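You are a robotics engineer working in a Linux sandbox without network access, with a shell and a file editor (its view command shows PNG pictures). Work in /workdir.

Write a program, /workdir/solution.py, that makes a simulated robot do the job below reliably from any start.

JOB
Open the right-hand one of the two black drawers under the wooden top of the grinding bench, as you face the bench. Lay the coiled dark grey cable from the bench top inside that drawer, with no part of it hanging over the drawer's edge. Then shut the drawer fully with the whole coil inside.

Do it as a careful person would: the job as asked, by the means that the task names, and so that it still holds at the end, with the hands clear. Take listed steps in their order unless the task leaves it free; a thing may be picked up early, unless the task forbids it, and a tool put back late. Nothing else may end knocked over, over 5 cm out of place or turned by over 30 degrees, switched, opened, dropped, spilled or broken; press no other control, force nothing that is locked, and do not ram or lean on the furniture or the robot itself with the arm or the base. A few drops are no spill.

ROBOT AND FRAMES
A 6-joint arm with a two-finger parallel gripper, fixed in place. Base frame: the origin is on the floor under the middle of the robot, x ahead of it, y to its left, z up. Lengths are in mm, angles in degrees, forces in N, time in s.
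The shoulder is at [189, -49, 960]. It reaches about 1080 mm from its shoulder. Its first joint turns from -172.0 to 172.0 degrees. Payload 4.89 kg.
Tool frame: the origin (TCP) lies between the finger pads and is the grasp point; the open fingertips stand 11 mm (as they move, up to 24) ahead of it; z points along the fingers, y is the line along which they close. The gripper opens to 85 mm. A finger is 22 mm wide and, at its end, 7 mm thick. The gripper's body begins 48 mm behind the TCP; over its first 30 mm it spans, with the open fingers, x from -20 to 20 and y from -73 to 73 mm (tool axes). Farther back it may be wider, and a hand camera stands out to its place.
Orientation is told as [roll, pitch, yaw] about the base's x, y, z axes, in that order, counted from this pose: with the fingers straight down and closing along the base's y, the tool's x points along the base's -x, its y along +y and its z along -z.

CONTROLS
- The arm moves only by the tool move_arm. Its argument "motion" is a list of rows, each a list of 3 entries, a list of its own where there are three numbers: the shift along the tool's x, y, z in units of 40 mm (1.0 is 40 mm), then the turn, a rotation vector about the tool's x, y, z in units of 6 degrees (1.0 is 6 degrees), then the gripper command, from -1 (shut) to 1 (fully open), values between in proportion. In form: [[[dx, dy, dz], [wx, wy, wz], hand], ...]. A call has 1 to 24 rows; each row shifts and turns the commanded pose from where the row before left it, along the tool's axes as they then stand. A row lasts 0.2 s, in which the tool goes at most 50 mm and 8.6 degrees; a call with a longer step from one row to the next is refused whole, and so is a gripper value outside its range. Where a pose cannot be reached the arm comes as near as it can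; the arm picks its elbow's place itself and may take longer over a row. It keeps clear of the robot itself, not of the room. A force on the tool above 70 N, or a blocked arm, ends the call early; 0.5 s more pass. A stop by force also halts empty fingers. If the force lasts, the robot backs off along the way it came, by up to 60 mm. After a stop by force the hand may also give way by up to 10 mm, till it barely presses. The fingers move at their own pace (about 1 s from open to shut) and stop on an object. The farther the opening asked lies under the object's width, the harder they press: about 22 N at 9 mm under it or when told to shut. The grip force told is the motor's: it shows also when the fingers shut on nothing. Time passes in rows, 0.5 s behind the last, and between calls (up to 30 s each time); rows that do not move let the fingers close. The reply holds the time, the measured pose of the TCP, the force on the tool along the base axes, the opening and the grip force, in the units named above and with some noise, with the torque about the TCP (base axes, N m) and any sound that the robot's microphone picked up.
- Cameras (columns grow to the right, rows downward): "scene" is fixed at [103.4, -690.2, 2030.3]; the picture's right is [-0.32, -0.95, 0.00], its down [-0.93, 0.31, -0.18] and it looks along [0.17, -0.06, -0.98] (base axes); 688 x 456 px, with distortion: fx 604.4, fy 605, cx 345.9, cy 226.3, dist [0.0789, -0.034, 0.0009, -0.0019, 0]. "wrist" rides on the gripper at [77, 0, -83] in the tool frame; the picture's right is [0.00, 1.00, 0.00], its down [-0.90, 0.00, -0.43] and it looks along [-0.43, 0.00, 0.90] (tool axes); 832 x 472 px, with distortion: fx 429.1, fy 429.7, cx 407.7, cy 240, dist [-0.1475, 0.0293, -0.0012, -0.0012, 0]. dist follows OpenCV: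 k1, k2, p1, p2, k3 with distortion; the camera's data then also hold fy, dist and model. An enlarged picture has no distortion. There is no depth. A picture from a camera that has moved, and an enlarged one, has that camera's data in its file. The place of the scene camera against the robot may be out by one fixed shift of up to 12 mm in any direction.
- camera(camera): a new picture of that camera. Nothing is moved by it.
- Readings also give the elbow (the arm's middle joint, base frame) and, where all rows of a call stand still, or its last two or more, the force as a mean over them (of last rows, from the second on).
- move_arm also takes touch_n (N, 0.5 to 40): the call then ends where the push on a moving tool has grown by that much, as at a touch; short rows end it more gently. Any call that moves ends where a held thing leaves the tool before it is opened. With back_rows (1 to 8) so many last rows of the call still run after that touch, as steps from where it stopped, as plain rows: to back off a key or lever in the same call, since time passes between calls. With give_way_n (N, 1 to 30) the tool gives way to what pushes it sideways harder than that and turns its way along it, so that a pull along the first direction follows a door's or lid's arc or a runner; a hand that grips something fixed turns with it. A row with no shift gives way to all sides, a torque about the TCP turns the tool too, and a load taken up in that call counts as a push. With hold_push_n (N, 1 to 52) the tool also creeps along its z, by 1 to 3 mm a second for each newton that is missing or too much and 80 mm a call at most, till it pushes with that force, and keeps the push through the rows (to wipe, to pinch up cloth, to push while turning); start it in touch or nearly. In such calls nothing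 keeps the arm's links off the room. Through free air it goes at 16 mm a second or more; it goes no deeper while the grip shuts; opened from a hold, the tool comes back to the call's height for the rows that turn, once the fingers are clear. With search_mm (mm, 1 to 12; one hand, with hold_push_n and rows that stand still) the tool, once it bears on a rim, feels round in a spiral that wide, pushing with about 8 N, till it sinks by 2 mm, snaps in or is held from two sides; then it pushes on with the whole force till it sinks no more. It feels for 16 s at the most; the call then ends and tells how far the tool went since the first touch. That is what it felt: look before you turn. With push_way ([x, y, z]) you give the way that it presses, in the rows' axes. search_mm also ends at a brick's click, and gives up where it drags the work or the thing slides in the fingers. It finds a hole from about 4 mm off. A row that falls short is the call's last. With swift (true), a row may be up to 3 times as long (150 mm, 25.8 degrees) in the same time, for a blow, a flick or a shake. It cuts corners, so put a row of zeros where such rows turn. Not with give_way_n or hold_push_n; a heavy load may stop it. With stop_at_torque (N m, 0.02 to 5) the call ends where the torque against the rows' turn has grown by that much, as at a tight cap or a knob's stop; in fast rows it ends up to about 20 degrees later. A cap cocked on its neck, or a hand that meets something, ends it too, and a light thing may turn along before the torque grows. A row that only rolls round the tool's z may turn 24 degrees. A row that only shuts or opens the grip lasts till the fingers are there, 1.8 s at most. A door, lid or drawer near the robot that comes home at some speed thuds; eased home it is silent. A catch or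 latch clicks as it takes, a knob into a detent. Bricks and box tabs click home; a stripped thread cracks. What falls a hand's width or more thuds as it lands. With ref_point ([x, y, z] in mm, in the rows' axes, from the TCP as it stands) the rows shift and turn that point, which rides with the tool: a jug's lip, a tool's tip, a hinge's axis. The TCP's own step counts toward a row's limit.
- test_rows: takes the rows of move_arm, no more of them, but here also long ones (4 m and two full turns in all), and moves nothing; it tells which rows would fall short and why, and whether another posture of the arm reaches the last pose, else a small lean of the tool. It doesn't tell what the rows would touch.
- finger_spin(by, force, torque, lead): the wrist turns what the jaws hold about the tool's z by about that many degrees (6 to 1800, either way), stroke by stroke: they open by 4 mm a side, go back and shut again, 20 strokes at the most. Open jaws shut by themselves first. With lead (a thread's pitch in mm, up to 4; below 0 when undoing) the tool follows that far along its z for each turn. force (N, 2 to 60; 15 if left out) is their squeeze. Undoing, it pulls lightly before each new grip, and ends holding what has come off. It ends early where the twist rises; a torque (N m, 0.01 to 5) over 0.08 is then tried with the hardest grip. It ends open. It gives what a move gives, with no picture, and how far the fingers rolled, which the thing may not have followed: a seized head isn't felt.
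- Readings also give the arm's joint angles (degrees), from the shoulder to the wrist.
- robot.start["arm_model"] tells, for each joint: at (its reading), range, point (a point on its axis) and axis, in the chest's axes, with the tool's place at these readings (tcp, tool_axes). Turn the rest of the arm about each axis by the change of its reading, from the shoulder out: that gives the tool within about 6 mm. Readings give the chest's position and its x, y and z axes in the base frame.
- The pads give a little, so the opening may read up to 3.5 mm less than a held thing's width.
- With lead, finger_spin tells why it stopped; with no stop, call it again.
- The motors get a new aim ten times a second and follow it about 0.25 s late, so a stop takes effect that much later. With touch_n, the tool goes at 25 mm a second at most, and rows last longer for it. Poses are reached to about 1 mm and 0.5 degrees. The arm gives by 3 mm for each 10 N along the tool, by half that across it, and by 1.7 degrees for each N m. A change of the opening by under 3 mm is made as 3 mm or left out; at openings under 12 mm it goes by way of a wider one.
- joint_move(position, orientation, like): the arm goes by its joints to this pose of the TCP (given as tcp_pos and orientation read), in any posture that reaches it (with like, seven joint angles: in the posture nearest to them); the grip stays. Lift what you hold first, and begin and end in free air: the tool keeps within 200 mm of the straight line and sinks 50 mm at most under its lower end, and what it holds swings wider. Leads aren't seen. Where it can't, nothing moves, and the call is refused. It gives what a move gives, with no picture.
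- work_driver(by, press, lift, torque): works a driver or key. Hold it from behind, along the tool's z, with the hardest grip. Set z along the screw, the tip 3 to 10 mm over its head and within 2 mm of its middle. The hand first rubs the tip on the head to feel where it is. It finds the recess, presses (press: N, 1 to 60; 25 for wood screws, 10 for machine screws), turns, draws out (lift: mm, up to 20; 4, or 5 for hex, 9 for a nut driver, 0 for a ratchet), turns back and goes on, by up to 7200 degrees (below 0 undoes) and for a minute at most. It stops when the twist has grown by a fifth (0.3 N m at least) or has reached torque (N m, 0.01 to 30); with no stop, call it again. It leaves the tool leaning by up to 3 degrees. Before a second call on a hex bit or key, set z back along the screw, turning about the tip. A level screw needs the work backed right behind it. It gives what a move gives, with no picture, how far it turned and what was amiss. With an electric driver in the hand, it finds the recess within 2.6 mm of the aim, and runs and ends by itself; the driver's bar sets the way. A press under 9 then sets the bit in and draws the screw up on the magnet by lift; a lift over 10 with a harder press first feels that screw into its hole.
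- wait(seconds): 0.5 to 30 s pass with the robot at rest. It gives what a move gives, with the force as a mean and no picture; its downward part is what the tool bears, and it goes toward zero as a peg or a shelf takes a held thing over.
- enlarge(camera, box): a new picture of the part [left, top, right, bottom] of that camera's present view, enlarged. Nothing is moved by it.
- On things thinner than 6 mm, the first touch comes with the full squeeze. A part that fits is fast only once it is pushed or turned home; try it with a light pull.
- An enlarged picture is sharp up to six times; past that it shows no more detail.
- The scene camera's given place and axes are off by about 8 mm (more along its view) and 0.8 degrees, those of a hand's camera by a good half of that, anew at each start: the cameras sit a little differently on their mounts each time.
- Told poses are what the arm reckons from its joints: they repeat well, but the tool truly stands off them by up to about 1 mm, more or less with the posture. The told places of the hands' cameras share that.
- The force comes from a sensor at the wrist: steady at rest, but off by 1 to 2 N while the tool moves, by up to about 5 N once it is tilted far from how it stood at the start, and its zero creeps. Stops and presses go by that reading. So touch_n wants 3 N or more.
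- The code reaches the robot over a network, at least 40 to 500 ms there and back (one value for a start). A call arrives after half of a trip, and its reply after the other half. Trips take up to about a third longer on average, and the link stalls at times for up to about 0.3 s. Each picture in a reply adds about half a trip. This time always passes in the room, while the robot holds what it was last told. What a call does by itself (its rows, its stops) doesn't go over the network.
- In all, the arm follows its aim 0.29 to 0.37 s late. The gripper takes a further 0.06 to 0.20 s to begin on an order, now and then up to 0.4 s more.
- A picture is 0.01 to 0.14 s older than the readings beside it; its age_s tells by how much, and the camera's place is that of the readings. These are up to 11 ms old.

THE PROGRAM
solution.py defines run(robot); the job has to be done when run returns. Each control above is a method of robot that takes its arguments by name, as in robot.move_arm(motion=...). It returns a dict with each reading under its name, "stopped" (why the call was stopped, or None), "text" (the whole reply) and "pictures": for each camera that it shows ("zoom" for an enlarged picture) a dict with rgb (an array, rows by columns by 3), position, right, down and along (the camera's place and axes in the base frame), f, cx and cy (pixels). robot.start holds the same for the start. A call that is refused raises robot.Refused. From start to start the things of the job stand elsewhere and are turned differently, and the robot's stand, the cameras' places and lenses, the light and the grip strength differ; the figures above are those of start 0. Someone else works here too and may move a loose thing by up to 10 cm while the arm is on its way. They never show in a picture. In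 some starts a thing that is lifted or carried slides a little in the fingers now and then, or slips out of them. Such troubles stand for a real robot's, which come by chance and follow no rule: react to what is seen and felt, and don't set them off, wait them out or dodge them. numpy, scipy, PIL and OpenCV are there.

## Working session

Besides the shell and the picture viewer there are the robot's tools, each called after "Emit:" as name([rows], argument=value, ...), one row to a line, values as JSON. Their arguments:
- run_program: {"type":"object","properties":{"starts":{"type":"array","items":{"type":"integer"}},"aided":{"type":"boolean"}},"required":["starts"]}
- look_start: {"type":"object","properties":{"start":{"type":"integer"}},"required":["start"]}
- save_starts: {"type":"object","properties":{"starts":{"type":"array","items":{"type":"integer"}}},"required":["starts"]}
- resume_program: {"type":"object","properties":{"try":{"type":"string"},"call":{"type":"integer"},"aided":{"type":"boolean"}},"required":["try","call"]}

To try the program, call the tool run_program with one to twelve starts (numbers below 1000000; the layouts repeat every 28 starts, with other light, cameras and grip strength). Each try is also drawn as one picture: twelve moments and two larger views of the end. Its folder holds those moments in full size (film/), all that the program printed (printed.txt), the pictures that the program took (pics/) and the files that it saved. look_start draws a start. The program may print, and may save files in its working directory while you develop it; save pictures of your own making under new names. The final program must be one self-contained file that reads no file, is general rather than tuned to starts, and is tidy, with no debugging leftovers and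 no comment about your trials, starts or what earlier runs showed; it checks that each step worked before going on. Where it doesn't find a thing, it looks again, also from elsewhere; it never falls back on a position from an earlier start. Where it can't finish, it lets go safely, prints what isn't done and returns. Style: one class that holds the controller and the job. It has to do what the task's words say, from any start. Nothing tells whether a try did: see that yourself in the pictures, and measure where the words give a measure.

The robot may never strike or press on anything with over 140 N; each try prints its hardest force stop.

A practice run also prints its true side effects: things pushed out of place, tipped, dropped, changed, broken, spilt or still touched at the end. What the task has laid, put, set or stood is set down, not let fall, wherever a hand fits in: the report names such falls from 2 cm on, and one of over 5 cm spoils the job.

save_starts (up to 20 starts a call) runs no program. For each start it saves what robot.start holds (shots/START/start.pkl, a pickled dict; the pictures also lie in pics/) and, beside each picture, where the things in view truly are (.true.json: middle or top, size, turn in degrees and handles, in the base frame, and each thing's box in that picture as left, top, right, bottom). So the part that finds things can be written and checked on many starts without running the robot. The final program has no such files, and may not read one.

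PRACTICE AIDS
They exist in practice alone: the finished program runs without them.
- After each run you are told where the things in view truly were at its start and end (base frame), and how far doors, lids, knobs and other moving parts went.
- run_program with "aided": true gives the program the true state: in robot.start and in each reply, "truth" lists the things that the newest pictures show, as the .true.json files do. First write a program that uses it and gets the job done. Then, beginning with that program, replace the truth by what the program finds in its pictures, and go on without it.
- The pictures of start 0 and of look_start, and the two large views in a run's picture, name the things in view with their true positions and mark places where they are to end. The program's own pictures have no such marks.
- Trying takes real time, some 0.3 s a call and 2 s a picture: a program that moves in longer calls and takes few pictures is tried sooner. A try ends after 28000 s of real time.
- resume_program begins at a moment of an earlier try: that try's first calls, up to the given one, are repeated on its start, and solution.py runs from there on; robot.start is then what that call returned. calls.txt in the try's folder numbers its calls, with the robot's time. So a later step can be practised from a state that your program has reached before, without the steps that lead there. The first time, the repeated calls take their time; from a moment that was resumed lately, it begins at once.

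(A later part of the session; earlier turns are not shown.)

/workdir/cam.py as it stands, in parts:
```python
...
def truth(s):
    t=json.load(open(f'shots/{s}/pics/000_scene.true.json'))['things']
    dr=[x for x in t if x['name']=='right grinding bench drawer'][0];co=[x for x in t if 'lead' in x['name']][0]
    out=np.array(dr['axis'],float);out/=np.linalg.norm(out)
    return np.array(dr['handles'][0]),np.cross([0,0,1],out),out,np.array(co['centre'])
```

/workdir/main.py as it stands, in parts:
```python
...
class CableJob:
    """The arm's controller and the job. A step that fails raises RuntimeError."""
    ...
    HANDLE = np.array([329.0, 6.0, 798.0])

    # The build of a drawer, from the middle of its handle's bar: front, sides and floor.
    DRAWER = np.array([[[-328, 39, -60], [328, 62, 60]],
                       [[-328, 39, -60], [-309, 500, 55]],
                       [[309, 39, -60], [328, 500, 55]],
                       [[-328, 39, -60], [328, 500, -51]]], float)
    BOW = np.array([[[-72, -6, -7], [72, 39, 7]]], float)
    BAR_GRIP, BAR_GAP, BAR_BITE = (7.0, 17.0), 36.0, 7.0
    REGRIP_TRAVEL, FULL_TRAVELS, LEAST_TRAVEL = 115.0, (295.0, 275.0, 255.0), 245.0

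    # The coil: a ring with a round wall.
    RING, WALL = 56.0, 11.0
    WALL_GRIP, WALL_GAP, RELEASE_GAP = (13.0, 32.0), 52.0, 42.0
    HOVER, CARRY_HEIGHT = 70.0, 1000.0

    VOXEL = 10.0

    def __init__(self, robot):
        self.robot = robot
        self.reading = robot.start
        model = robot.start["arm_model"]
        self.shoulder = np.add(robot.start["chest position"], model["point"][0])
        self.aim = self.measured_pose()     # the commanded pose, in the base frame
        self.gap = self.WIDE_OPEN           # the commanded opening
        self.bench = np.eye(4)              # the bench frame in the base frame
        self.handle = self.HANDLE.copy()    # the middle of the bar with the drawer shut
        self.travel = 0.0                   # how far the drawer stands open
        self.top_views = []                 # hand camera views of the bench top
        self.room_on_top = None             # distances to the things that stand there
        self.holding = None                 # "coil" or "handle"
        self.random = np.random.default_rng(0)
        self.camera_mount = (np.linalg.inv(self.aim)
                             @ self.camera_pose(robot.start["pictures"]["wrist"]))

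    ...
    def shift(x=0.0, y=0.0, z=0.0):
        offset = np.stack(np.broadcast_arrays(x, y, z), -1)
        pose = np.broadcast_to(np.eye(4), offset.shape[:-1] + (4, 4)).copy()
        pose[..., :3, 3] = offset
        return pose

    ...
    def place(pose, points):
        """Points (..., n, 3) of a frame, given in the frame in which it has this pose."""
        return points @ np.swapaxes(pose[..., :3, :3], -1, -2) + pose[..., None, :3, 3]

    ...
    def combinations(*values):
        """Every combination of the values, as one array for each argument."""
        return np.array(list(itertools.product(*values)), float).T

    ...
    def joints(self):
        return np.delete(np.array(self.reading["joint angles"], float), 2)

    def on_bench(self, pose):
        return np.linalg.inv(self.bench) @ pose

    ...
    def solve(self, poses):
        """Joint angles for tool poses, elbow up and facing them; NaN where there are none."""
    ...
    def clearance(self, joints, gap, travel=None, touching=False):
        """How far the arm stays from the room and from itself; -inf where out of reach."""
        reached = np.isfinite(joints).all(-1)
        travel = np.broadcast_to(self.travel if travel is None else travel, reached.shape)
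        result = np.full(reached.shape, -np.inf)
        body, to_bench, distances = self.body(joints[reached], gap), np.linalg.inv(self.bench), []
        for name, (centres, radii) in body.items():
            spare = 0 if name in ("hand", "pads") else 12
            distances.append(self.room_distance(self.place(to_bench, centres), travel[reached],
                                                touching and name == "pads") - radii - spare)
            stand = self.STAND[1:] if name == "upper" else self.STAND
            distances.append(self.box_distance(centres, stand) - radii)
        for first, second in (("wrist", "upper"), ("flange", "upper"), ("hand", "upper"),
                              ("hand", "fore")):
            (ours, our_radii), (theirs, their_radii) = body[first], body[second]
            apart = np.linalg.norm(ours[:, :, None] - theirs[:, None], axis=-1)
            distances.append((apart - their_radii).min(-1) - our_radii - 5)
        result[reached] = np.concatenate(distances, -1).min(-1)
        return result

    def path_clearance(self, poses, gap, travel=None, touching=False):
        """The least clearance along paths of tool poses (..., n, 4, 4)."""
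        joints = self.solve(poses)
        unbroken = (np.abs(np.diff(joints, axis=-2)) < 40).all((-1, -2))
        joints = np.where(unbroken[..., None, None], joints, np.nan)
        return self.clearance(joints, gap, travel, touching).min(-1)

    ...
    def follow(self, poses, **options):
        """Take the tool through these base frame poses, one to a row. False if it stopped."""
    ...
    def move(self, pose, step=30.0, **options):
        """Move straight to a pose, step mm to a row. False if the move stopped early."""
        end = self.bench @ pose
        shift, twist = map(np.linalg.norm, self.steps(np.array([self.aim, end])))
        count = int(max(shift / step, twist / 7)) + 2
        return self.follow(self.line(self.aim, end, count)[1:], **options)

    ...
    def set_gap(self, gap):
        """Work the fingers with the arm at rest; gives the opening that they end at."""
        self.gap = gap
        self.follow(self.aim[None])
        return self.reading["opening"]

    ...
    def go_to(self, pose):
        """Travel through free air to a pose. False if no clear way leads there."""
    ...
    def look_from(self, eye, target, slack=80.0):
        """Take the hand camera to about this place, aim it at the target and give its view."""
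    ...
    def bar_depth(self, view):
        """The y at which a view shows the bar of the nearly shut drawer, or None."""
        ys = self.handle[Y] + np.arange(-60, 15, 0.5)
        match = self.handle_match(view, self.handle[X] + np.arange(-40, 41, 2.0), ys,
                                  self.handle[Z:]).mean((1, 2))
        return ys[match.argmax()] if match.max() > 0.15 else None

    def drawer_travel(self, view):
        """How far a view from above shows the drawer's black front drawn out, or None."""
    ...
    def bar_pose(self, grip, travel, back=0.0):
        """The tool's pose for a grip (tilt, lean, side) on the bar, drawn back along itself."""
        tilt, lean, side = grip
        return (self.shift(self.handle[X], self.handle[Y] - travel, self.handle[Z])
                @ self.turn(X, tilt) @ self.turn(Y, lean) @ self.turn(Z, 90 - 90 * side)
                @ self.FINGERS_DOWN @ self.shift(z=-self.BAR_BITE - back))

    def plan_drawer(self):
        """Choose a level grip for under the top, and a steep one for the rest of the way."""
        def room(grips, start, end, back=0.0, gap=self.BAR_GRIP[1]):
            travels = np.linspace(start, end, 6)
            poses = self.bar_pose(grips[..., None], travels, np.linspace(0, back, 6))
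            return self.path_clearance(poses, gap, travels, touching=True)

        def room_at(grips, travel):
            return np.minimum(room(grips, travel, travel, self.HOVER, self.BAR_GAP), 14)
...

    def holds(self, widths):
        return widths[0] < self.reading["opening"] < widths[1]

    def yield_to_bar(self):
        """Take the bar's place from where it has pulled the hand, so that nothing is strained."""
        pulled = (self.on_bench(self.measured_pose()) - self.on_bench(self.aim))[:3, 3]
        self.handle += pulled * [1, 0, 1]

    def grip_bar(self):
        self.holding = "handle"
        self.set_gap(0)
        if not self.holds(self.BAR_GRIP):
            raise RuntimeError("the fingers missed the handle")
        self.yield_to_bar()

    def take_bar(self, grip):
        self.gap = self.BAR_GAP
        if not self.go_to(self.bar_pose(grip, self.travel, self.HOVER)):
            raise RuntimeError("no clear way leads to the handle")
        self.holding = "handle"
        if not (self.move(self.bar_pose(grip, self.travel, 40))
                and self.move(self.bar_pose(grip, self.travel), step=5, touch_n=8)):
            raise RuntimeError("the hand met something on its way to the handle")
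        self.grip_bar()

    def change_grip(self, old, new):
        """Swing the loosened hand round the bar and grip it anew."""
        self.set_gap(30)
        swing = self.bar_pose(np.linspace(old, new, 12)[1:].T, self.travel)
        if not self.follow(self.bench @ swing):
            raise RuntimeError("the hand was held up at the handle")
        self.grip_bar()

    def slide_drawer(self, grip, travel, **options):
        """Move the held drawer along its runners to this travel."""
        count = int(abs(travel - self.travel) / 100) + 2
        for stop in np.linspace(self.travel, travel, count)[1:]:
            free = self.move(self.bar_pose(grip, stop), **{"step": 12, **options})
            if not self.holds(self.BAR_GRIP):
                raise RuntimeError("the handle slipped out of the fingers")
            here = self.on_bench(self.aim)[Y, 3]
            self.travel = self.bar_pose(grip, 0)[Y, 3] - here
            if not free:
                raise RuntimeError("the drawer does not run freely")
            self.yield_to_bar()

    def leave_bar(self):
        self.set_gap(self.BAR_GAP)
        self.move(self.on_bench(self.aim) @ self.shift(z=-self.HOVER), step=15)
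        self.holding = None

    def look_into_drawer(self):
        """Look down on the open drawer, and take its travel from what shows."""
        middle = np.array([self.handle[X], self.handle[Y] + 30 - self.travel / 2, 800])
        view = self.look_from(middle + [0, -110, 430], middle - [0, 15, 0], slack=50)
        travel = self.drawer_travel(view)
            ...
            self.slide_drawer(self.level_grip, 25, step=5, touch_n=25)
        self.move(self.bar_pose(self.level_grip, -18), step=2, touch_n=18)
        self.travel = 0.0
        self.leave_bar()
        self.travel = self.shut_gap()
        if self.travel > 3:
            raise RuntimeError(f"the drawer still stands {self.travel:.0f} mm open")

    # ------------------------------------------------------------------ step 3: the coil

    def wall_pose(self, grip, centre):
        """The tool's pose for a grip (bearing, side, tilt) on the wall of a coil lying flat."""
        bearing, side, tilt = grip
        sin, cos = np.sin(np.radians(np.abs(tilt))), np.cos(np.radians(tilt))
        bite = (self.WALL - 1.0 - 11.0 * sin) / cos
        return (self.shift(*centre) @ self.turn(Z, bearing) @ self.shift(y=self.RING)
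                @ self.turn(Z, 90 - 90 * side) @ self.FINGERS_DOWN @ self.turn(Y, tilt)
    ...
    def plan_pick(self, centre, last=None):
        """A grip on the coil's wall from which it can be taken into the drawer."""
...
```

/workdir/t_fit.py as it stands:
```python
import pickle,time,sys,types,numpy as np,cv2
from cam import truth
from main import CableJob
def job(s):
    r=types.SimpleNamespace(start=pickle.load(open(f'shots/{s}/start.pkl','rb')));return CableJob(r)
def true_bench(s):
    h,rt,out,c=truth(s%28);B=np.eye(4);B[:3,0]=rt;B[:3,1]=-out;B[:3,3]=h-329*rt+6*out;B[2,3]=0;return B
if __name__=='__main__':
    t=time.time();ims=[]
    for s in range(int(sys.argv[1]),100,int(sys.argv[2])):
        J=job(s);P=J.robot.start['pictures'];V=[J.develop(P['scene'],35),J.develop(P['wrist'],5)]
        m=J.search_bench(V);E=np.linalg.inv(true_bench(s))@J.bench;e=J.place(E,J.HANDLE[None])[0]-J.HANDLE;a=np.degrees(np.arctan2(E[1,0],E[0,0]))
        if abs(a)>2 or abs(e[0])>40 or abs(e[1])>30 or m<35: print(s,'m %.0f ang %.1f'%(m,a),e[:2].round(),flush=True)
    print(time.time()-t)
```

```bash
cd /workdir && cat > t_dbg.py <<'E'
import sys,time,numpy as np
from t_fit import job,true_bench
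np.set_printoptions(suppress=True,precision=0,linewidth=170)
for s in map(int,sys.argv[1:]):
    J=job(s);J.bench=true_bench(s)
    print(s,J.place(np.linalg.inv(J.bench),np.array([J.shoulder,[-80,-175,0]]))[:,:2].round(), J.bench[:2,0]*100)
    for side in(-1,1):
      for tilt in (78,70,55,45,38,32,26,20):
        for lean in (-45,-30,-15,0,15,30,45):
            tr=np.array([0,60,115,160,200,255,295.])
            q=J.solve(J.bar_pose((tilt,lean,side),tr))
            c=J.clearance(q,17,tr,True)
            q2=J.solve(J.bar_pose((tilt,lean,side),tr,70))
            c2=J.clearance(q2,36,tr,True)
            if (c>3).any() and side==1: print(side,tilt,lean,c,c2,q[c>3][-1])
E
timeout 100 python3 t_dbg.py 12 21
```

```text
12 [[ 308. -608.]
 [ 531. -583.]] [-71. -71.]
1 78 -45 [  5.   5. -inf -inf -inf -inf -inf] [  5.  -8. -inf -inf -inf -inf -inf] [-42.  67. 117. 261. 138.  91.]
1 78 -30 [  8. -inf -inf -inf -inf -inf -inf] [-inf -inf -inf -inf -inf -inf -inf] [-49.  65. 116. 260. 116.  89.]
1 78 -15 [ 10. -inf -inf -inf -inf -inf -inf] [-inf -inf -inf -inf -inf -inf -inf] [-59.  65. 122. 266.  91.  87.]
1 78 0 [ 12. -inf -inf -inf -inf -inf -inf] [-inf -inf -inf -inf -inf -inf -inf] [-69.  65. 124. 266.  66.  85.]
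1 78 15 [ 10. -inf -inf -inf -inf -inf -inf] [-inf -inf -inf -inf -inf -inf -inf] [-78.  65. 123. 260.  43.  80.]
1 78 30 [  8.   7. -61. -inf -inf -inf -inf] [ 20. -inf  -3. -49. -inf -inf -inf] [-89.  65. 129. 249.  18.  63.]
1 78 45 [-inf -inf -inf   5. -14. -56. -83.] [-inf  27.  -6. -31. -52. -62. -64.] [-103.   34.  142.  119.   16.  -50.]
1 70 -45 [  2.   5.   5. -inf -inf -inf -inf] [ 17.  10.  -3. -15. -inf -inf -inf] [-41.  63. 127. 260. 138.  92.]
1 70 -30 [  8.   8. -inf -inf -inf -inf -inf] [ 35.  -2. -inf -inf -inf -inf -inf] [-50.  61. 128. 260. 115.  88.]
1 70 -15 [ 11. -inf -inf -inf -inf -inf -inf] [-36. -inf -inf -inf -inf -inf -inf] [-59.  59. 125. 255.  92.  85.]
1 70 0 [ 13. -41. -inf -inf -inf -inf -inf] [-29. -inf -inf -inf -inf -inf -inf] [-69.  59. 128. 255.  68.  81.]
1 70 15 [ 11. -19. -50. -inf -inf -inf -inf] [-24. -32. -inf -inf -inf -inf -inf] [-77.  58. 127. 247.  45.  75.]
1 70 30 [  8.  -9. -25.   8. -inf -inf -inf] [ 16.  19.  -6. -inf -inf -inf -inf] [-103.   53.  155.  211.   17.   13.]
1 70 45 [  2.   5.   5.   5. -12. -40. -56.] [ 31.  27.   3. -13. -40. -57. -45.] [-102.   32.  144.  133.   20.  -31.]
1 55 -45 [-10.   6.   6.   6. -16. -27. -inf] [ 18.  31.  25.  20.  15.   5. -inf] [-41.  56. 138. 246. 138.  93.]
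1 55 -30 [ -6.  10.  -5. -10. -inf -inf -inf] [ 22.  43.  28.  27. -inf -inf -inf] [-50.  51. 132. 239. 116.  87.]
1 55 -15 [ -1.   9.   5.   5. -inf -inf -inf] [ 24.  44.  19. -inf -inf -inf -inf] [-66.  56. 152. 264.  87.  78.]
1 55 0 [  2.  14.  14.   9. -inf -inf -inf] [ 26.  52. -inf -inf -inf -inf -inf] [-82.  56. 156. 260.  60.  67.]
1 55 15 [ -1.  12.  12.  12. -inf -inf -inf] [ 24.  60. -inf -inf -inf -inf -inf] [-93.  50. 157. 238.  40.  49.]
1 55 30 [ -6.  10.  10.  10. -inf -inf -inf] [ 22.  43.  13.  -1. -inf -inf -inf] [-98.  36. 154. 193.  30.  23.]
1 55 45 [-10.   6.   6.   6.   2. -24. -29.] [ 18.  38.  24.   4. -32. -66. -30.] [-99.  28. 144. 142.  28.  -6.]
1 45 -45 [-23.   6.   6.   6.   6.   6.   6.] [  5.  37.  36.  34.  31.  27. -inf] [-39.  60. 157. 257. 139.  96.]
1 45 -30 [-13.  10.  10.  10.  10. -inf -inf] [ 13.  52.  52.  52. -inf -inf -inf] [-52.  48. 152. 248. 115.  85.]
1 45 -15 [-12.  13.  13.  13. -inf -inf -inf] [ 14.  57.  57. -inf -inf -inf -inf] [-64.  42. 153. 242.  91.  77.]
1 45 0 [-10.  14.  14.  14. -inf -inf -inf] [ 16.  60.  30. -inf -inf -inf -inf] [-78.  39. 156. 235.  67.  65.]
1 45 15 [-12.  13.  13.  13. -inf -inf -inf] [ 14.  57.  41. -inf -inf -inf -inf] [-89.  34. 155. 214.  49.  50.]
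1 45 30 [-13.  10.  10.  10.  10. -inf -inf] [ 13.  52.  29.   8.  -2. -inf -inf] [-101.   22.  157.  172.   38.   18.]
1 45 45 [-23.   6.   6.   6.   6. -14. -27.] [  5.  44.  37.  21. -13. -56. -47.] [-102.   21.  146.  134.   36.   -3.]
1 38 -45 [-26.   5.   5.   5.   5.   5.   5.] [ -5.  39.  37.  36.  34.  31. -inf] [-40.  52. 158. 243. 138.  97.]
1 38 -30 [-24.   9.   9.   9.   9. -inf -inf] [  6.  46.  46.  46.  35. -inf -inf] [-51.  40. 152. 232. 116.  84.]
1 38 -15 [-19.  13.  13.  13.  13. -inf -inf] [  7.  50.  50.  27. -inf -inf -inf] [-66.  36. 158. 234.  92.  74.]
1 38 0 [-19.  15.  15.  15. -inf -inf -inf] [  8.  53.  53. -inf -inf -inf -inf] [-75.  30. 154. 217.  72.  65.]
1 38 15 [-19.  13.  13.  13. -inf -inf -inf] [  7.  50.  50.  28. -inf -inf -inf] [-86.  25. 153. 198.  54.  51.]
1 38 30 [-24.   9.   9.   9.   9. -inf -inf] [  6.  46.  46.  17.   4.   7. -inf] [-97.  17. 154. 165.  43.  24.]
1 38 45 [-26.   5.   5.   5.   5.  -8. -22.] [ -5.  39.  39.  30.   6. -47. -60.] [-99.  19. 144. 133.  40.   5.]
1 32 -45 [-28.   4.   4.   4.   4.   4.   4.] [-14.  35.  35.  35.  35.  34. -inf] [-40.  44. 158. 229. 138.  96.]
1 32 -30 [-29.   9.   9.   9.   9. -inf -inf] [ -4.  41.  41.  41.  41. -inf -inf] [-51.  33. 151. 219. 117.  84.]
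1 32 -15 [-21.  12.  12.  12.  12. -inf -inf] [  2.  45.  45.  45. -inf -inf -inf] [-64.  28. 156. 218.  94.  74.]
1 32 0 [-19.  14.  14.  14.  14. -inf -inf] [  2.  47.  47.  39. -inf -inf -inf] [-78.  22. 158. 207.  73.  62.]
1 32 15 [-21.  12.  12.  12.  12. -inf -inf] [  2.  45.  45.  45.  27. -inf -inf] [-88.  16. 156. 186.  57.  46.]
1 32 30 [-29.   9.   9.   9.   9.   9. -inf] [-4. 41. 41. 32. 11. -2.  3.] [-104.    6.  158.  149.   49.   17.]
1 32 45 [-28.   4.   4.   4.   4.  -1. -16.] [-14.  35.  35.  35.  20. -29. -53.] [-97.  18. 142. 131.  43.  11.]
1 26 -30 [-29.   7.   7.   7.   7.   7. -inf] [-13.  35.  35.  35.  35. -inf -inf] [-52.  29. 157. 215. 117.  83.]
1 26 -15 [-22.  11.  11.  11.  11. -inf -inf] [ -4.  38.  38.  38.  38. -inf -inf] [-63.  21. 153. 203.  97.  74.]
1 26 0 [-19.  14.  14.  14.  14. -inf -inf] [ -4.  40.  40.  40.  36. -inf -inf] [-75.  16. 154. 193.  77.  63.]
1 26 15 [-22.  11.  11.  11.  11. -inf -inf] [ -4.  38.  38.  38.  38. -inf -inf] [-85.  12. 153. 175.  62.  49.]
1 26 30 [-29.   7.   7.   7.   7.   7. -inf] [-13.  35.  35.  35.  22.   2.   2.] [-100.    5.  155.  146.   53.   23.]
1 20 -15 [-25.   4.   4.   4.   4. -inf -inf] [-12.  32.  32.  32.  32. -inf -inf] [-61.  17. 150. 190.  99.  75.]
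1 20 0 [-22.   6.   6.   6.   6. -inf -inf] [-10.  34.  34.  34.  34.  26. -inf] [-73.  12. 151. 181.  81.  64.]
1 20 15 [-25.   4.   4.   4.   4.   4. -inf] [-12.  32.  32.  32.  32.  32.  32.] [-90.   2. 157. 162.  65.  43.]
21 [[ -42. -658.]
 [ 181. -633.]] [-71. -71.]
1 78 -45 [  5.   5.   5. -inf -inf -inf -inf] [ 37.  51. -inf -inf -inf -inf -inf] [-91.  67. 114. 262.  90.  81.]
1 78 -30 [  8.   8.   8.   8. -inf -inf -inf] [ 42.  66. -inf -inf -inf -inf -inf] [-106.   66.  121.  265.   61.   78.]
1 78 -15 [ 10.  10.  10.  10.   4. -44. -47.] [ 47.  75.  15. -36. -54. -50. -inf] [-119.   65.  124.  258.   33.   69.]
1 78 0 [ 12.  12.  12.  12.  11. -24. -17.] [ 50.  81.  30. -18. -17. -44. -76.] [-122.   61.  124.  230.   17.   47.]
1 78 15 [ 10.  10.  10. -inf  -6. -52. -52.] [ 47.  51. -inf -39. -63. -50. -62.] [-114.   58.  112.  196.   13.   31.]
1 78 30 [-inf -inf   8.   7. -10. -33. -41.] [-inf  26.   3. -15. -30. -33. -23.] [-118.   45.  105.   98.   17.  -47.]
1 78 45 [ 5.  5.  5.  5.  5.  4. -8.] [37. 51. 50. 32. 18.  5.  2.] [-125.   48.   94.   67.   36.  -70.]
1 70 -45 [  2.   5.   5.   5. -inf -inf -inf] [ 31.  50.  40. -inf -inf -inf -inf] [-95.  63. 122. 261.  87.  75.]
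1 70 -30 [  8.   8.   8.   8.   4. -58. -inf] [ 35.  66.  17. -33. -inf -inf -inf] [-110.   62.  130.  261.   58.   69.]
1 70 -15 [ 11.  11.  11.  11.  -2. -44. -44.] [ 39.  72.  14. -25. -58. -44. -32.] [-112.   58.  124.  244.   43.   63.]
1 70 0 [ 13.  13.  13.  13.  13. -15. -29.] [ 42.  52.  25.  -6. -39. -57. -66.] [-121.   52.  128.  214.   24.   36.]
1 70 15 [ 11.  11.  11.  11. -17. -59. -67.] [ 39.  23. -16. -50. -78. -64. -64.] [-118.   46.  120.  171.   19.   10.]
1 70 30 [  8.   8.   8.  -1. -20. -45. -62.] [ 35.  15. -10. -30. -47. -56. -45.] [-113.   46.  104.  122.   20.  -19.]
1 70 45 [  2.   5.   5.   5.   5.  -7. -22.] [ 31.  50.  38.  20.   5. -12. -17.] [-119.   47.   93.   76.   33.  -53.]
1 55 -45 [-10.   6.   6.   6.   6. -24. -inf] [ 18.  51.  45.  13. -11. -inf -inf] [-97.  56. 130. 252.  88.  63.]
1 55 -30 [ -6.  10.  10.  10.  10. -22. -60.] [ 22.  60.  59.  20. -24. -43. -61.] [-106.   51.  133.  242.   67.   57.]
1 55 -15 [ -1.  12.  12.  12.  12. -23. -57.] [ 24.  38.   7. -21. -44. -82. -55.] [-113.   45.  133.  223.   50.   46.]
1 55 0 [  2.  14.  14.   6. -17. -52. -82.] [ 26.   6. -28. -50. -56. -58. -41.] [-112.   42.  125.  196.   41.   36.]
1 55 15 [ -1.  12.  12. -15. -41. -70. -75.] [ 24.  -8. -40. -50. -56. -59. -50.] [-110.   42.  114.  166.   34.   23.]
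1 55 30 [ -6.  10.  10. -13. -33. -59. -78.] [ 22.   4. -25. -47. -65. -82. -69.] [-111.   42.  103.  127.   32.   -2.]
1 55 45 [-10.   6.   6.   6.   3. -20. -36.] [ 18.  49.  26.   7.  -9. -31. -46.] [-114.   46.   91.   89.   37.  -28.]
1 45 -45 [-23.   6.   6.   6.   6.   2. -14.] [ 5. 44. 44. 38. 20. 10. -4.] [-95.  51. 131. 242.  94.  57.]
1 45 -30 [-13.  10.  10.  10.  10.  -4. -48.] [ 13.  52.  52.  27.   2. -37. -58.] [-103.   44.  134.  229.   75.   52.]
1 45 -15 [-12.  13.  13.  13.  -2. -35. -57.] [ 14.  35.   9.  -8. -21. -62. -47.] [-105.   40.  128.  207.   63.   47.]
1 45 0 [-10.  14.  14.  -6. -30. -50. -57.] [ 16.   8.  -9. -17. -37. -62. -57.] [-105.   39.  118.  184.   52.   40.]
1 45 15 [-12.  13.   7. -19. -38. -49. -55.] [ 14.  -4. -22. -28. -35. -60. -53.] [-107.   38.  111.  157.   44.   24.]
1 45 30 [-13.  10.  10. -13. -35. -60. -67.] [ 13.   6. -23. -45. -55. -63. -63.] [-109.   41.  100.  125.   40.    6.]
1 45 45 [-23.   6.   6.   6.  -0. -23. -40.] [  5.  44.  25.   5. -12. -35. -51.] [-112.   44.   90.   92.   42.  -16.]
1 38 -45 [-26.   5.   5.   5.   5.   5.  -0.] [-5. 39. 39. 39. 39. 24.  5.] [-100.   48.  138.  242.   93.   50.]
1 38 -30 [-24.   9.   9.   9.   9.   8. -30.] [  6.  46.  46.  34.  15. -22. -34.] [-108.   39.  140.  224.   76.   44.]
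1 38 -15 [-19.  13.  13.  13.  -1. -31. -46.] [  7.  42.  24.  12.  -2. -36. -70.] [-102.   36.  126.  198.   69.   45.]
1 38 0 [-19.  15.  15.  -2. -19. -31. -43.] [  8.  18.   7.  -4. -23. -49. -59.] [-102.   36.  116.  175.   59.   39.]
1 38 15 [-19.  13.   9. -13. -27. -36. -43.] [  7.   4. -10. -16. -27. -48. -58.] [-105.   37.  109.  150.   50.   26.]
1 38 30 [-24.   9.   9. -10. -30. -50. -57.] [  6.  12. -16. -36. -44. -51. -56.] [-107.   40.   98.  122.   45.   11.]
1 38 45 [-26.   5.   5.   5.   0. -24. -41.] [ -5.  39.  27.   7. -11. -34. -51.] [-111.   44.   88.   93.   46.   -8.]
1 32 -45 [-28.   4.   4.   4.   4.   4.   4.] [-14.  35.  35.  35.  35.  35.  14.] [-104.   46.  142.  241.   93.   43.]
1 32 -30 [-29.   9.   9.   9.   9.   8. -17.] [ -4.  41.  41.  41.  31.  -6. -25.] [-105.   36.  139.  217.   81.   42.]
1 32 -15 [-21.  12.  12.  12.   6. -14. -27.] [  2.  45.  35.  25.  12. -19. -52.] [-104.   32.  130.  192.   72.   40.]
1 32 0 [-19.  14.  14.   6.  -7. -18. -37.] [  2.  28.  17.   8. -10. -37. -45.] [-105.   32.  119.  169.   63.   35.]
1 32 15 [-21.  12.  12.  -6. -18. -26. -39.] [  2.  12.  -1.  -7. -17. -39. -48.] [-104.   36.  106.  145.   55.   28.]
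1 32 30 [-29.   9.   9.  -4. -24. -43. -49.] [ -4.  20.  -9. -28. -37. -43. -51.] [-105.   40.   95.  119.   50.   15.]
1 32 45 [-28.   4.   4.   4.   3. -22. -40.] [-14.  35.  32.  10.  -8. -32. -49.] [-109.   44.   87.   92.   50.   -2.]
1 26 -30 [-29.   7.   7.   7.   7.   7.  -8.] [-13.  35.  35.  35.  35.  16. -16.] [-103.   33.  137.  209.   87.   40.]
1 26 -15 [-22.  11.  11.  11.  11.  -0. -13.] [ -4.  38.  38.  35.  25.  -3. -27.] [-102.   30.  127.  184.   78.   39.]
1 26 0 [-19.  14.  14.  14.   4.  -8. -26.] [ -4.  36.  26.  20.   5. -20. -37.] [-106.   28.  122.  162.   67.   31.]
1 26 15 [-22.  11.  11.   2.  -9. -18. -31.] [ -4.  21.   6.   1.  -6. -30. -37.] [-102.   36.  103.  139.   60.   30.]
1 26 30 [-29.   7.   7.   2. -17. -36. -42.] [-13.  29.   1. -19. -30. -36. -45.] [-104.   40.   92.  116.   54.   19.]
1 20 -15 [-25.   4.   4.   4.   4.   4.  -0.] [-12.  32.  32.  32.  32.  13.  -8.] [-106.   25.  132.  180.   81.   34.]
1 20 0 [-22.   6.   6.   6.   6.   3. -13.] [-10.  34.  33.  27.  17.  -6. -27.] [-104.   27.  119.  156.   73.   33.]
1 20 15 [-25.   4.   4.   4.  -2. -11. -21.] [-12.  31.  14.   7.   2. -20. -28.] [-104.   32.  105.  135.   65.   28.]
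```

```bash
cd /workdir && python3 - <<'E'
import re
s=open('main.py').read()
a=s.index('    def plan_drawer(self):');b=s.index('    def holds(self, widths):')
s=s[:a]+'''    def plan_drawer(self, goal):
        """Two legs (grip, travel) that move the drawer to the goal between them, or None.

        Under the top only a nearly level hand fits; near the robot only a steep one does."""
        grips = self.combinations((78, 70, 62, 52, 44, 37, 31, 26), np.arange(-40, 41, 10), (-1, 1))
        travels = np.linspace(self.travel, goal, 13)
        poses = self.bar_pose(grips[..., None], travels)
        room = self.path_clearance(np.stack([poses[:, :-1], poses[:, 1:]], 2), self.BAR_GRIP[1],
                                   np.stack([travels[:-1], travels[1:]], 1), touching=True)
        ends = [self.path_clearance(
            self.bar_pose(grips[..., None], travel, np.linspace(0, self.BAR_HOVER, 4)),
            self.BAR_GAP, travel, touching=True) for travel in travels[[0, -1]]]
        before = np.minimum.accumulate(np.column_stack([ends[0], room]), 1)
        after = np.minimum.accumulate(np.column_stack([room, ends[1]])[:, ::-1], 1)[:, ::-1]
        costs = [np.where(part > 3, np.abs(grips[1, :, None]) / 10 - np.minimum(part, 11), np.inf)
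                 for part in (before, after)]
        change = np.linalg.norm(grips[:2, :, None] - grips[:2, None], axis=0)
        change = np.where(np.equal.outer(grips[2], grips[2]), change / 25 + (change > 0), np.inf)
        cost = (costs[0][:, None] + costs[1] + change[..., None]
                + np.abs(travels - 110) / 100 + np.where(travels < 35, 5, 0))
        first, second, middle = np.unravel_index(np.argsort(cost, axis=None)[:300], cost.shape)
        swings = np.linspace(grips[:, first], grips[:, second], 8, axis=-1)
        at = travels[middle, None]
        cost = cost[first, second, middle] - np.minimum(
            room := self.path_clearance(self.bar_pose(swings, at), 30, at, True), 8)
        best = np.where(room > 2, cost, np.inf).argmin()
        if room[best] <= 2 or np.isinf(cost[best]):
            return None
        return [(grips[:, first[best]], travels[middle[best]]), (grips[:, second[best]], goal)]

'''+s[b:]
s=s.replace('''    BAR_GRIP, BAR_GAP, BAR_BITE = (7.0, 17.0), 36.0, 7.0
    REGRIP_TRAVEL, FULL_TRAVELS, LEAST_TRAVEL = 115.0, (295.0, 275.0, 255.0), 245.0''','''    BAR_GRIP, BAR_GAP, BAR_BITE, BAR_HOVER = (7.0, 17.0), 36.0, 7.0, 48.0
    OPEN_TRAVELS, LEAST_TRAVEL = (290.0, 270.0, 255.0, 240.0), 230.0''')
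s=s.replace('''        body, to_bench, distances = self.body(joints[reached], gap), np.linalg.inv(self.bench), []
''','''        joints = joints[reached]
        body, to_bench = self.body(joints, gap), np.linalg.inv(self.bench)
        distances = [4 + 4 * np.minimum(joints - self.JOINT_LOW, self.JOINT_HIGH - joints)]
''')
s=s.replace('"""How far the arm stays from the room and from itself; -inf where out of reach."""','"""How far the arm stays from the room, itself and its limits; -inf where out of reach."""')
open('main.py','w').write(s)
E
cat > t_plan.py <<'E'
import sys,time,numpy as np
from t_fit import job,true_bench
from cam import truth
np.set_printoptions(suppress=True,precision=1,linewidth=150)
for s in range(int(sys.argv[1]),28,int(sys.argv[2])):
    J=job(s);J.bench=true_bench(s);t=time.time()
    line=f'{s} base {J.place(np.linalg.inv(J.bench),J.shoulder[None])[0][:2].round()}'
    try:
        for g in J.OPEN_TRAVELS:
            legs=J.plan_drawer(g)
            if legs: break
        else: raise RuntimeError('no')
        line+=' '+' '.join(f'{a} {b:.0f}' for a,b in legs)+f' ({time.time()-t:.1f}s)'
        J.travel=g
        legs=J.plan_drawer(0);line+=' shut '+' '.join(f'{a} {b:.0f}' for a,b in legs)
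        c=J.place(np.linalg.inv(J.bench),truth(s)[3][None])[0];c[2]=911
        J.room_on_top=np.full((150,65,32),300.)
        t=time.time();line+=f' coil {c[:2].round()}'
        p=J.plan_pick(c);line+=f' grip {p.grip} drop {p.in_drawer[:3,3].round()} ({time.time()-t:.1f}s)'
    except RuntimeError as e: line+=' FAIL '+str(e)
    print(line,flush=True)
E
(timeout 500 python3 t_plan.py 0 2 > /tmp/a.txt 2>&1 & timeout 500 python3 t_plan.py 1 2 > /tmp/b.txt 2>&1; wait); cat /tmp/a.txt /tmp/b.txt | sort -n
```

```text
0 base [ -92. -758.] [78.  0. -1.] 121 [78.  0. -1.] 290 (0.3s) shut [78.  0.  1.] 121 [78.  0.  1.] 0 coil [283.  97.] grip [120.  -1.   8.] drop [ 273. -123.  774.] (0.2s)
1 base [-440. -300.] [78. 10.  1.] 121 [78.  0.  1.] 290 (0.3s) shut [78.  0. -1.] 121 [78. 10. -1.] 0 coil [175. 410.] grip [108.  -1.   8.] drop [ 183. -123.  774.] (0.2s)
2 base [ 442. -657.] [78.  0.  1.] 48 [ 52. -30.   1.] 290 (0.3s) shut [ 52. -30.   1.] 48 [78.  0.  1.] 0 coil [232. 281.] grip [144.  -1.  16.] drop [ 282. -137.  774.] (0.2s)
3 base [   0. -640.] [78.  0.  1.] 121 [62.  0.  1.] 290 (0.3s) shut [62.  0.  1.] 121 [78.  0.  1.] 0 coil [191. 292.] grip [132.  -1.  16.] drop [ 184. -111.  774.] (0.2s)
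4 base [ 160. -800.] [78.  0. -1.] 121 [62.  0. -1.] 290 (0.3s) shut [62.  0. -1.] 121 [78.  0. -1.] 0 coil [157.  67.] grip [252.  -1.   0.] drop [197. -83. 772.] (0.2s)
5 base [ 440. -800.] [78.  0.  1.] 121 [52.  0.  1.] 290 (0.3s) shut [52.  0. -1.] 121 [78.  0. -1.] 0 coil [280. 111.] grip [192.  -1.   0.] drop [ 281. -139.  772.] (0.2s)
6 base [ 260. -700.] [78.  0. -1.] 72 [31. 10. -1.] 290 (0.3s) shut [31. 10.  1.] 72 [78.  0.  1.] 0 coil [282. 263.] grip [132.  -1.  16.] drop [ 372. -137.  774.] (0.2s)
7 base [ -93. -707.] [78.  0. -1.] 121 [ 44. -40.  -1.] 290 (0.2s) shut [ 44. -40.   1.] 121 [78.  0.  1.] 0 coil [114.  58.] grip [240.  -1.   0.] drop [197. -83. 772.] (0.2s)
8 base [ 100. -640.] [78.  0.  1.] 97 [62. 10.  1.] 290 (0.3s) shut [62. 10.  1.] 97 [78.  0.  1.] 0 coil [239. 277.] grip [144.  -1.   8.] drop [ 192. -131.  774.] (0.2s)
9 base [ -42. -707.] [78.  0. -1.] 121 [ 31. -30.  -1.] 290 (0.3s) shut [ 31. -30.   1.] 121 [78.  0.  1.] 0 coil [244. 130.] grip [216.  -1.   0.] drop [ 191. -139.  772.] (0.2s)
10 base [ -42. -708.] [78.  0. -1.] 121 [ 31. -30.  -1.] 290 (0.3s) shut [ 31. -30.   1.] 121 [78.  0.  1.] 0 coil [125. 230.] grip [132.  -1.  16.] drop [ 184. -111.  774.] (0.2s)
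11 base [  43. -558.] [78.  0.  1.] 121 [62.  0.  1.] 290 (0.2s) shut [62.  0.  1.] 121 [78.  0.  1.] 0 coil [277. 303.] grip [216.  -1.   0.] drop [ 281. -139.  772.] (0.2s)
12 base [ 308. -608.] [78. 30.  1.] 45 [26. 30.  1.] 270 (0.3s) shut [26. 30.  1.] 45 [78. 30.  1.] 0 coil [277. 309.] grip [192.  -1.   0.] drop [ 281. -129.  772.] (0.3s)
13 base [ -43. -758.] [78.  0. -1.] 121 [ 52. -30.  -1.] 290 (0.3s) shut [ 52. -30.  -1.] 121 [78.  0. -1.] 0 coil [166. 201.] grip [132.  -1.  24.] drop [ 194. -145.  775.] (0.2s)
14 base [ -93. -707.] [78.  0. -1.] 121 [ 44. -40.  -1.] 290 (0.3s) shut [ 44. -40.   1.] 121 [78.  0.  1.] 0 coil [172. 149.] grip [204.  -1.   0.] drop [ 191. -139.  772.] (0.2s)
15 base [ 408. -607.] [ 70. -10.   1.] 48 [ 31. -30.   1.] 290 (0.2s) shut [ 31. -30.  -1.] 48 [ 70. -10.  -1.] 0 coil [222. 273.] grip [228.  -1.   0.] drop [287. -83. 772.] (0.2s)
16 base [-440. -600.] [78.  0.  1.] 121 [70.  0.  1.] 290 (0.2s) shut [70.  0.  1.] 121 [78.  0.  1.] 0 coil [ 34. 327.] grip [84. -1. 32.] drop [182. -96. 774.] (0.1s)
17 base [  10. -750.] [78.  0.  1.] 121 [78.  0.  1.] 290 (0.3s) shut [78.  0. -1.] 121 [78.  0. -1.] 0 coil [169. 132.] grip [216.  -1.   0.] drop [ 191. -139.  772.] (0.2s)
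18 base [ 408. -808.] [78.  0. -1.] 121 [52.  0. -1.] 290 (0.3s) shut [52.  0. -1.] 121 [78.  0. -1.] 0 coil [386.  80.] grip [228.  -1.   0.] drop [377. -83. 772.] (0.2s)
19 base [ -93. -758.] [78.  0.  1.] 121 [78.  0.  1.] 290 (0.3s) shut [78.  0. -1.] 121 [78.  0. -1.] 0 coil [226. 100.] grip [168.  -1.   0.] drop [ 191. -139.  772.] (0.2s)
20 base [ 143. -558.] [78. 10.  1.] 72 [62. 20.  1.] 290 (0.2s) shut [62. 20.  1.] 72 [78. 10.  1.] 0 coil [298. 440.] grip [108.  -1.  24.] drop [273. -94. 775.] (0.2s)
21 base [ -42. -658.] [78.  0.  1.] 112 [ 31. -40.   1.] 270 (0.5s) shut [ 31. -40.  -1.] 112 [78.  0. -1.] 0 coil [292.  72.] grip [60.  1.  0.] drop [281. -73. 772.] (0.3s)
22 base [ -42. -707.] [78.  0. -1.] 121 [ 31. -30.  -1.] 290 (0.3s) shut [ 31. -30.   1.] 121 [78.  0.  1.] 0 coil [314.  65.] grip [60.  1.  0.] drop [281. -83. 772.] (0.2s)
23 base [ 150. -590.] [78. 20.  1.] 48 [70. 30.  1.] 290 (0.2s) shut [70. 30.  1.] 48 [78. 20.  1.] 0 coil [257. 394.] grip [132.  -1.  24.] drop [ 284. -145.  775.] (0.2s)
24 base [  58. -758.] [78.  0.  1.] 121 [37.  0.  1.] 290 (0.3s) shut [37.  0. -1.] 121 [78.  0. -1.] 0 coil [257. 177.] grip [132.  -1.  16.] drop [ 183. -106.  774.] (0.2s)
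25 base [-490. -450.] [ 78. -10.   1.] 121 [70.  0.  1.] 290 (0.2s) shut [70.  0.  1.] 121 [ 78. -10.   1.] 0 coil [ 60. 339.] grip [96. -1. 16.] drop [ 184. -111.  774.] (0.1s)
26 base [ -93. -708.] [78.  0.  1.] 121 [ 44. -40.   1.] 290 (0.3s) shut [ 44. -40.   1.] 121 [78.  0.  1.] 0 coil [261. 167.] grip [132.  -1.  16.] drop [ 184. -111.  774.] (0.2s)
27 base [ -92. -708.] [78.  0.  1.] 121 [ 44. -40.   1.] 290 (0.3s) shut [ 44. -40.   1.] 121 [78.  0.  1.] 0 coil [286.  52.] grip [60.  1.  0.] drop [281. -83. 772.] (0.2s)
```

```bash
cd /workdir && python3 - <<'E'
s=open('main.py').read()
a=s.index('    def take_bar(self, grip):');b=s.index('    # ------------------------------------------------------------------ step 3: the coil')
s=s[:a]+'''    def take_bar(self, grip):
        self.gap = self.BAR_GAP
        if not self.go_to(self.bar_pose(grip, self.travel, self.BAR_HOVER)):
            raise RuntimeError("no clear way leads to the handle")
        self.holding = "handle"
        if not self.move(self.bar_pose(grip, self.travel), step=5, touch_n=8):
            raise RuntimeError("the hand met something on its way to the handle")
        self.grip_bar()

    def change_grip(self, old, new):
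        """Swing the loosened hand round the bar and grip it anew."""
        self.set_gap(30)
        swing = self.bar_pose(np.linspace(old, new, 13)[1:].T, self.travel)
        if not self.follow(self.bench @ swing, touch_n=25):
            raise RuntimeError("the hand was held up at the handle")
        self.grip_bar()

    def slide_drawer(self, grip, goal):
        """Move the held drawer along its runners, gently where its catch acts."""
        stops = np.linspace(self.travel, goal, int(abs(goal - self.travel) / 90) + 2)[1:]
        if (self.travel < self.CATCH) != (goal < self.CATCH):
            stops = sorted([*stops, self.CATCH], reverse=bool(goal < self.travel))
        for stop in stops:
            if stop <= 0:
                self.move(self.bar_pose(grip, -18), step=2, touch_n=22)
                self.travel = 0.0
                return
            gentle = min(self.travel, stop) < self.CATCH - 1
            free = self.move(self.bar_pose(grip, stop), step=2 if gentle else 10,
                             touch_n=40 if gentle else 25)
            self.travel = self.bar_pose(grip, 0)[Y, 3] - self.on_bench(self.aim)[Y, 3]
            if not self.holds(self.BAR_GRIP):
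                raise RuntimeError("the handle slipped out of the fingers")
            if not free:
                raise RuntimeError("the drawer does not run freely")
            self.yield_to_bar()

    def leave_bar(self):
        self.set_gap(self.BAR_GAP)
        self.move(self.on_bench(self.aim) @ self.shift(z=-self.BAR_HOVER), step=15)
        self.holding = None

    def work_drawer(self, goals):
        """Move the drawer by its handle to the first of these travels that the arm can manage."""
        legs = next(filter(None, map(self.plan_drawer, goals)), None)
        if legs is None:
            raise RuntimeError("the arm cannot move the drawer from where it stands")
        self.travel_known, held = False, None
        for grip, travel in legs:
            if abs(travel - self.travel) > 1:
                if held is None:
                    self.take_bar(grip)
                elif (held != grip).any():
                    self.change_grip(held, grip)
                held = grip
                self.slide_drawer(grip, travel)
        self.leave_bar()

    def look_into_drawer(self):
        """Look down on the open drawer, and take its travel from what shows."""
        middle = np.array([self.handle[X], self.handle[Y] + 30 - self.travel / 2, 800])
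        view = self.look_from(middle + [0, -110, 430], middle - [0, 15, 0], slack=50)
        travel = self.drawer_travel(view)
        if travel is None or abs(travel - self.travel) > 10:
            self.travel = self.shut_gap() if travel is None else travel
        self.travel_known = True
        return view

    def shut_gap(self):
        """How far the drawer stands from shut, as seen from where it was first measured."""
        depth = self.bar_depth(self.look_from(*self.shut_view, slack=50))
        if depth is None:
            raise RuntimeError("the handle cannot be seen")
        return max(self.shut_depth - depth, 0.0)

    def open_drawer(self):
        if not self.travel_known:
            self.look_into_drawer()
        if self.travel < self.LEAST_TRAVEL:
            self.work_drawer(self.OPEN_TRAVELS)
            self.look_into_drawer()
        if self.travel < self.LEAST_TRAVEL:
            raise RuntimeError("the drawer is not open far enough")

    def shut_drawer(self):
        if not self.travel_known:
            self.look_into_drawer()
        self.work_drawer([0.0])
        self.travel, self.travel_known = self.shut_gap(), True
        if self.travel > 3:
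            raise RuntimeError(f"the drawer still stands {self.travel:.0f} mm open")

'''+s[b:]
s=s.replace("    OPEN_TRAVELS, LEAST_TRAVEL = (290.0, 270.0, 255.0, 240.0), 230.0","    OPEN_TRAVELS, LEAST_TRAVEL, CATCH = (290.0, 270.0, 255.0, 240.0), 230.0, 24.0")
s=s.replace('''        self.top_views = []                 #''','''        self.travel_known = True            # False from a grip on the handle to the next look
        self.top_views = []                 #''')
s=s.replace('''        cost = (costs[0][:, None] + costs[1] + change[..., None]
''','''        costs[0] += np.nan_to_num(np.abs(self.solve(poses[:, :1])[..., 5])) / 200
        cost = (costs[0][:, None] + costs[1] + change[..., None]
''')
open('main.py','w').write(s)
E
cat > devtail.py <<'E'


# ---- development only
import os, threading, time, functools
_t = threading.Timer(900, lambda: os._exit(3)); _t.daemon = True; _t.start()
np.set_printoptions(suppress=True, precision=1, linewidth=170)
def _fmt(x):
    if isinstance(x, SimpleNamespace): return 'NS' + (f' grip {x.grip} c {x.centre} drop {x.in_drawer[:3,3]}' if hasattr(x, 'grip') else '')
    if isinstance(x, np.ndarray) and x.shape == (4, 4): return f'P{x[:3,3]}'
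    if isinstance(x, np.ndarray) and x.size > 12: return f'arr{x.shape}'
    if isinstance(x, (list, tuple)): return '[' + ', '.join(map(_fmt, x)) + ']'
    if isinstance(x, (float, np.floating)): return f'{x:.2f}'
    return str(x)
def _wrap(name):
    f = getattr(CableJob, name)
    @functools.wraps(f)
    def g(self, *a, **k):
        t = time.process_time()
        try: r = f(self, *a, **k)
        except Exception as e:
            print(f'  ! {name}: {type(e).__name__} {e}'); raise
        print(f'  = {name}({", ".join(map(_fmt, a))}) -> {_fmt(r)}  [{time.process_time()-t:.1f}s] travel {self.travel:.1f}', flush=True)
        return r
    setattr(CableJob, name, g)
for _n in ('search_bench refine_bench find_handle bar_depth drawer_travel ring_search coil_on_top coil_in_drawer map_things survey plan_drawer '
           'take_bar change_grip slide_drawer leave_bar shut_gap open_drawer shut_drawer plan_pick hover_over_coil grip_coil carry_coil stow_coil '
           'look_from stand_up let_go set_coil_down locate_coil held_coil lay_down').split():
    if hasattr(CableJob, _n): _wrap(_n)
class _Spy:
    def __init__(s, r): s._r = r; s.start = r.start; s.Refused = r.Refused; s.n = 0; s.job = None
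    def __getattr__(s, name):
        f = getattr(s._r, name)
        def g(**k):
            r = f(**k); s.n += 1; J = s.job
            if 'tcp_pos' in r and J is not None:
                B = np.linalg.inv(J.bench); p = B[:3, :3] @ r['tcp_pos'] + B[:3, 3]
                o = {a: b for a, b in k.items() if a not in ('motion', 'position', 'orientation', 'like')}
                print(f"#{s.n} t{r['time_s']:.0f} {name} {len(k.get('motion', []))} {o or ''} p{p} F{B[:3,:3] @ r['ft_force']} op {r['opening']} gf {r['grasp_force']} q{np.delete(np.round(r['joint angles']),2).astype(int)}"
                      + (f" STOP {r['stopped']}" if r['stopped'] else '') + ''.join(' TXT ' + l for l in r['text'].split('\n') if any(w in l for w in ('sound', 'reach', 'short', 'left the'))), flush=True)
            else: print(f'#{s.n} {name} {k}')
            return r
        return g
def run(robot):
    s = _Spy(robot); s.job = CableJob(s)
    try: s.job.run()
    finally:
        J = s.job; print('BENCH', J.bench[:2, 0].tolist(), J.bench[:2, 3].tolist(), 'handle(base)', J.place(J.bench, J.handle[None])[0])
E
cat > build.sh <<'E'
#!/bin/sh
cd /workdir && cat main.py devtail.py > solution.py && python3 -c "import ast;ast.parse(open('solution.py').read())" && echo built
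E
chmod +x build.sh; ./build.sh; timeout 200 python3 t_plan.py 0 9
```

```text
built
0 base [ -92. -758.] [78.  0.  1.] 121 [78.  0.  1.] 290 (0.3s) shut [78.  0.  1.] 121 [78.  0.  1.] 0 coil [283.  97.] grip [120.  -1.   8.] drop [ 273. -123.  774.] (0.2s)
9 base [ -42. -707.] [78.  0.  1.] 121 [ 31. -30.   1.] 290 (0.3s) shut [ 31. -30.   1.] 121 [78.  0.  1.] 0 coil [244. 130.] grip [216.  -1.   0.] drop [ 191. -139.  772.] (0.2s)
18 base [ 408. -808.] [78.  0.  1.] 121 [52.  0.  1.] 290 (0.3s) shut [52.  0.  1.] 121 [78.  0.  1.] 0 coil [386.  80.] grip [228.  -1.   0.] drop [377. -83. 772.] (0.2s)
27 base [ -92. -708.] [78.  0.  1.] 121 [ 44. -40.   1.] 290 (0.2s) shut [ 44. -40.   1.] 121 [78.  0.  1.] 0 coil [286.  52.] grip [60.  1.  0.] drop [281. -83. 772.] (0.2s)
```

Emit:
run_program(starts=[3])

```text
start 3: the program ran to its end; ended at 38 s after 16 calls; force stops 0; side effects: none; picture: runs/012_start3/film.png
truly, at the start (base frame, mm): right grinding bench drawer middle [888.0, -329.0, 778.0], slid to 0.0 (shut 0.0, open 415.0); coiled grey lead middle [992.0, -191.0, 911.0], turned 143.0 degrees
truly, at the end (base frame, mm): right grinding bench drawer middle [888.0, -329.0, 778.0], slid to 0.0 (shut 0.0, open 415.0); coiled grey lead middle [992.0, -191.0, 911.0], turned 143.0 degrees
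truly, parts that move: right grinding bench drawer slides from 0 (shut) to 415 (open) mm: 0 at the start, 0 to 0 on the way, 0 at the end
([50, -230, 1400], [280  90 880]) -> NS  [0.1s] travel 0.0
  = refine_bench([NS, NS, NS, NS, NS], arr(30, 3), [30, 20, 14, 10]) -> 265.86  [0.8s] travel 0.0
  = search_bench([NS, NS, NS, NS, NS]) -> 265.86  [2.8s] travel 0.0
#7 t18 move_arm 10  p[ 296.1 -186.1 1058.3] F[-1.   0.4  1. ] op 85.2 gf 0.1 q[-56  -4 115 129  72 -43]
#8 camera {'camera': 'wrist'}
  = look_from([279.00, -290, 1100], [329.   6. 858.]) -> NS  [0.1s] travel 0.0
  = refine_bench([NS, NS], [[269.5   0.  700.4]], [20, 12, 8, 4, 3, 2]) -> 17.62  [0.0s] travel 0.0
  = find_handle([NS]) -> None  [0.1s] travel 0.0
#9 t20 move_arm 10  p[ 331.4 -146.2 1325.9] F[-0.   0.2 -0.1] op 85.2 gf 0.2 q[-51  18  42  63  84 -63]
#10 camera {'camera': 'wrist'}
  = look_from([350, -230, 1400], [280  90 880]) -> NS  [0.1s] travel 0.0
  = refine_bench([NS, NS, NS, NS, NS, NS, NS], arr(30, 3), [30, 20, 14, 10]) -> 367.01  [1.2s] travel 0.0
  = search_bench([NS, NS, NS, NS, NS, NS, NS]) -> 367.01  [3.9s] travel 0.0
#11 t27 move_arm 8  p[ 360.9 -186.6 1058. ] F[-0.1 -0.5  1. ] op 85.2 gf 0.1 q[-63   4 104 117  66 -70]
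#12 camera {'camera': 'wrist'}
  = look_from([379.00, -290, 1100], [329.   6. 858.]) -> NS  [0.1s] travel 0.0
  = refine_bench([NS, NS], [[269.7   6.  702. ]], [20, 12, 8, 4, 3, 2]) -> 21.55  [0.0s] travel 0.0
  = find_handle([NS]) -> None  [0.1s] travel 0.0
#13 t30 move_arm 9  p[ 219.9 -146.8 1326.4] F[-0.1  0.3 -0.3] op 85.2 gf 0.1 q[-38   4  61  71  87 -24]
#14 camera {'camera': 'wrist'}
  = look_from([200, -230, 1400], [280  90 880]) -> NS  [0.1s] travel 0.0
  = refine_bench([NS, NS, NS, NS, NS, NS, NS, NS, NS], arr(30, 3), [30, 20, 14, 10]) -> 479.91  [1.7s] travel 0.0
  = search_bench([NS, NS, NS, NS, NS, NS, NS, NS, NS]) -> 479.91  [5.6s] travel 0.0
#15 t38 move_arm 9  p[ 329.3 -185.1 1057.5] F[-0.5  0.1  0.7] op 85.2 gf 0.0 q[-60   0 109 123  68 -58]
#16 camera {'camera': 'wrist'}
  = look_from([329.00, -290, 1100], [329.   6. 858.]) -> NS  [0.1s] travel 0.0
  = refine_bench([NS, NS], [[269.8  10.  700.4]], [20, 12, 8, 4, 3, 2]) -> 20.05  [0.0s] travel 0.0
  = find_handle([NS]) -> None  [0.1s] travel 0.0
  ! survey: RuntimeError the right-hand drawer's handle was not found
Could not find the drawer: the right-hand drawer's handle was not found.
  = let_go() -> None  [0.0s] travel 0.0
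Not done: find the drawer, open the drawer, lay the coil in it, shut the drawer.
BENCH [-0.004537840481175161, -0.9999897039488793] [695.6972083979075, 19.843241352118785] handle(base) [ 700.2 -309.2  798. ]
```

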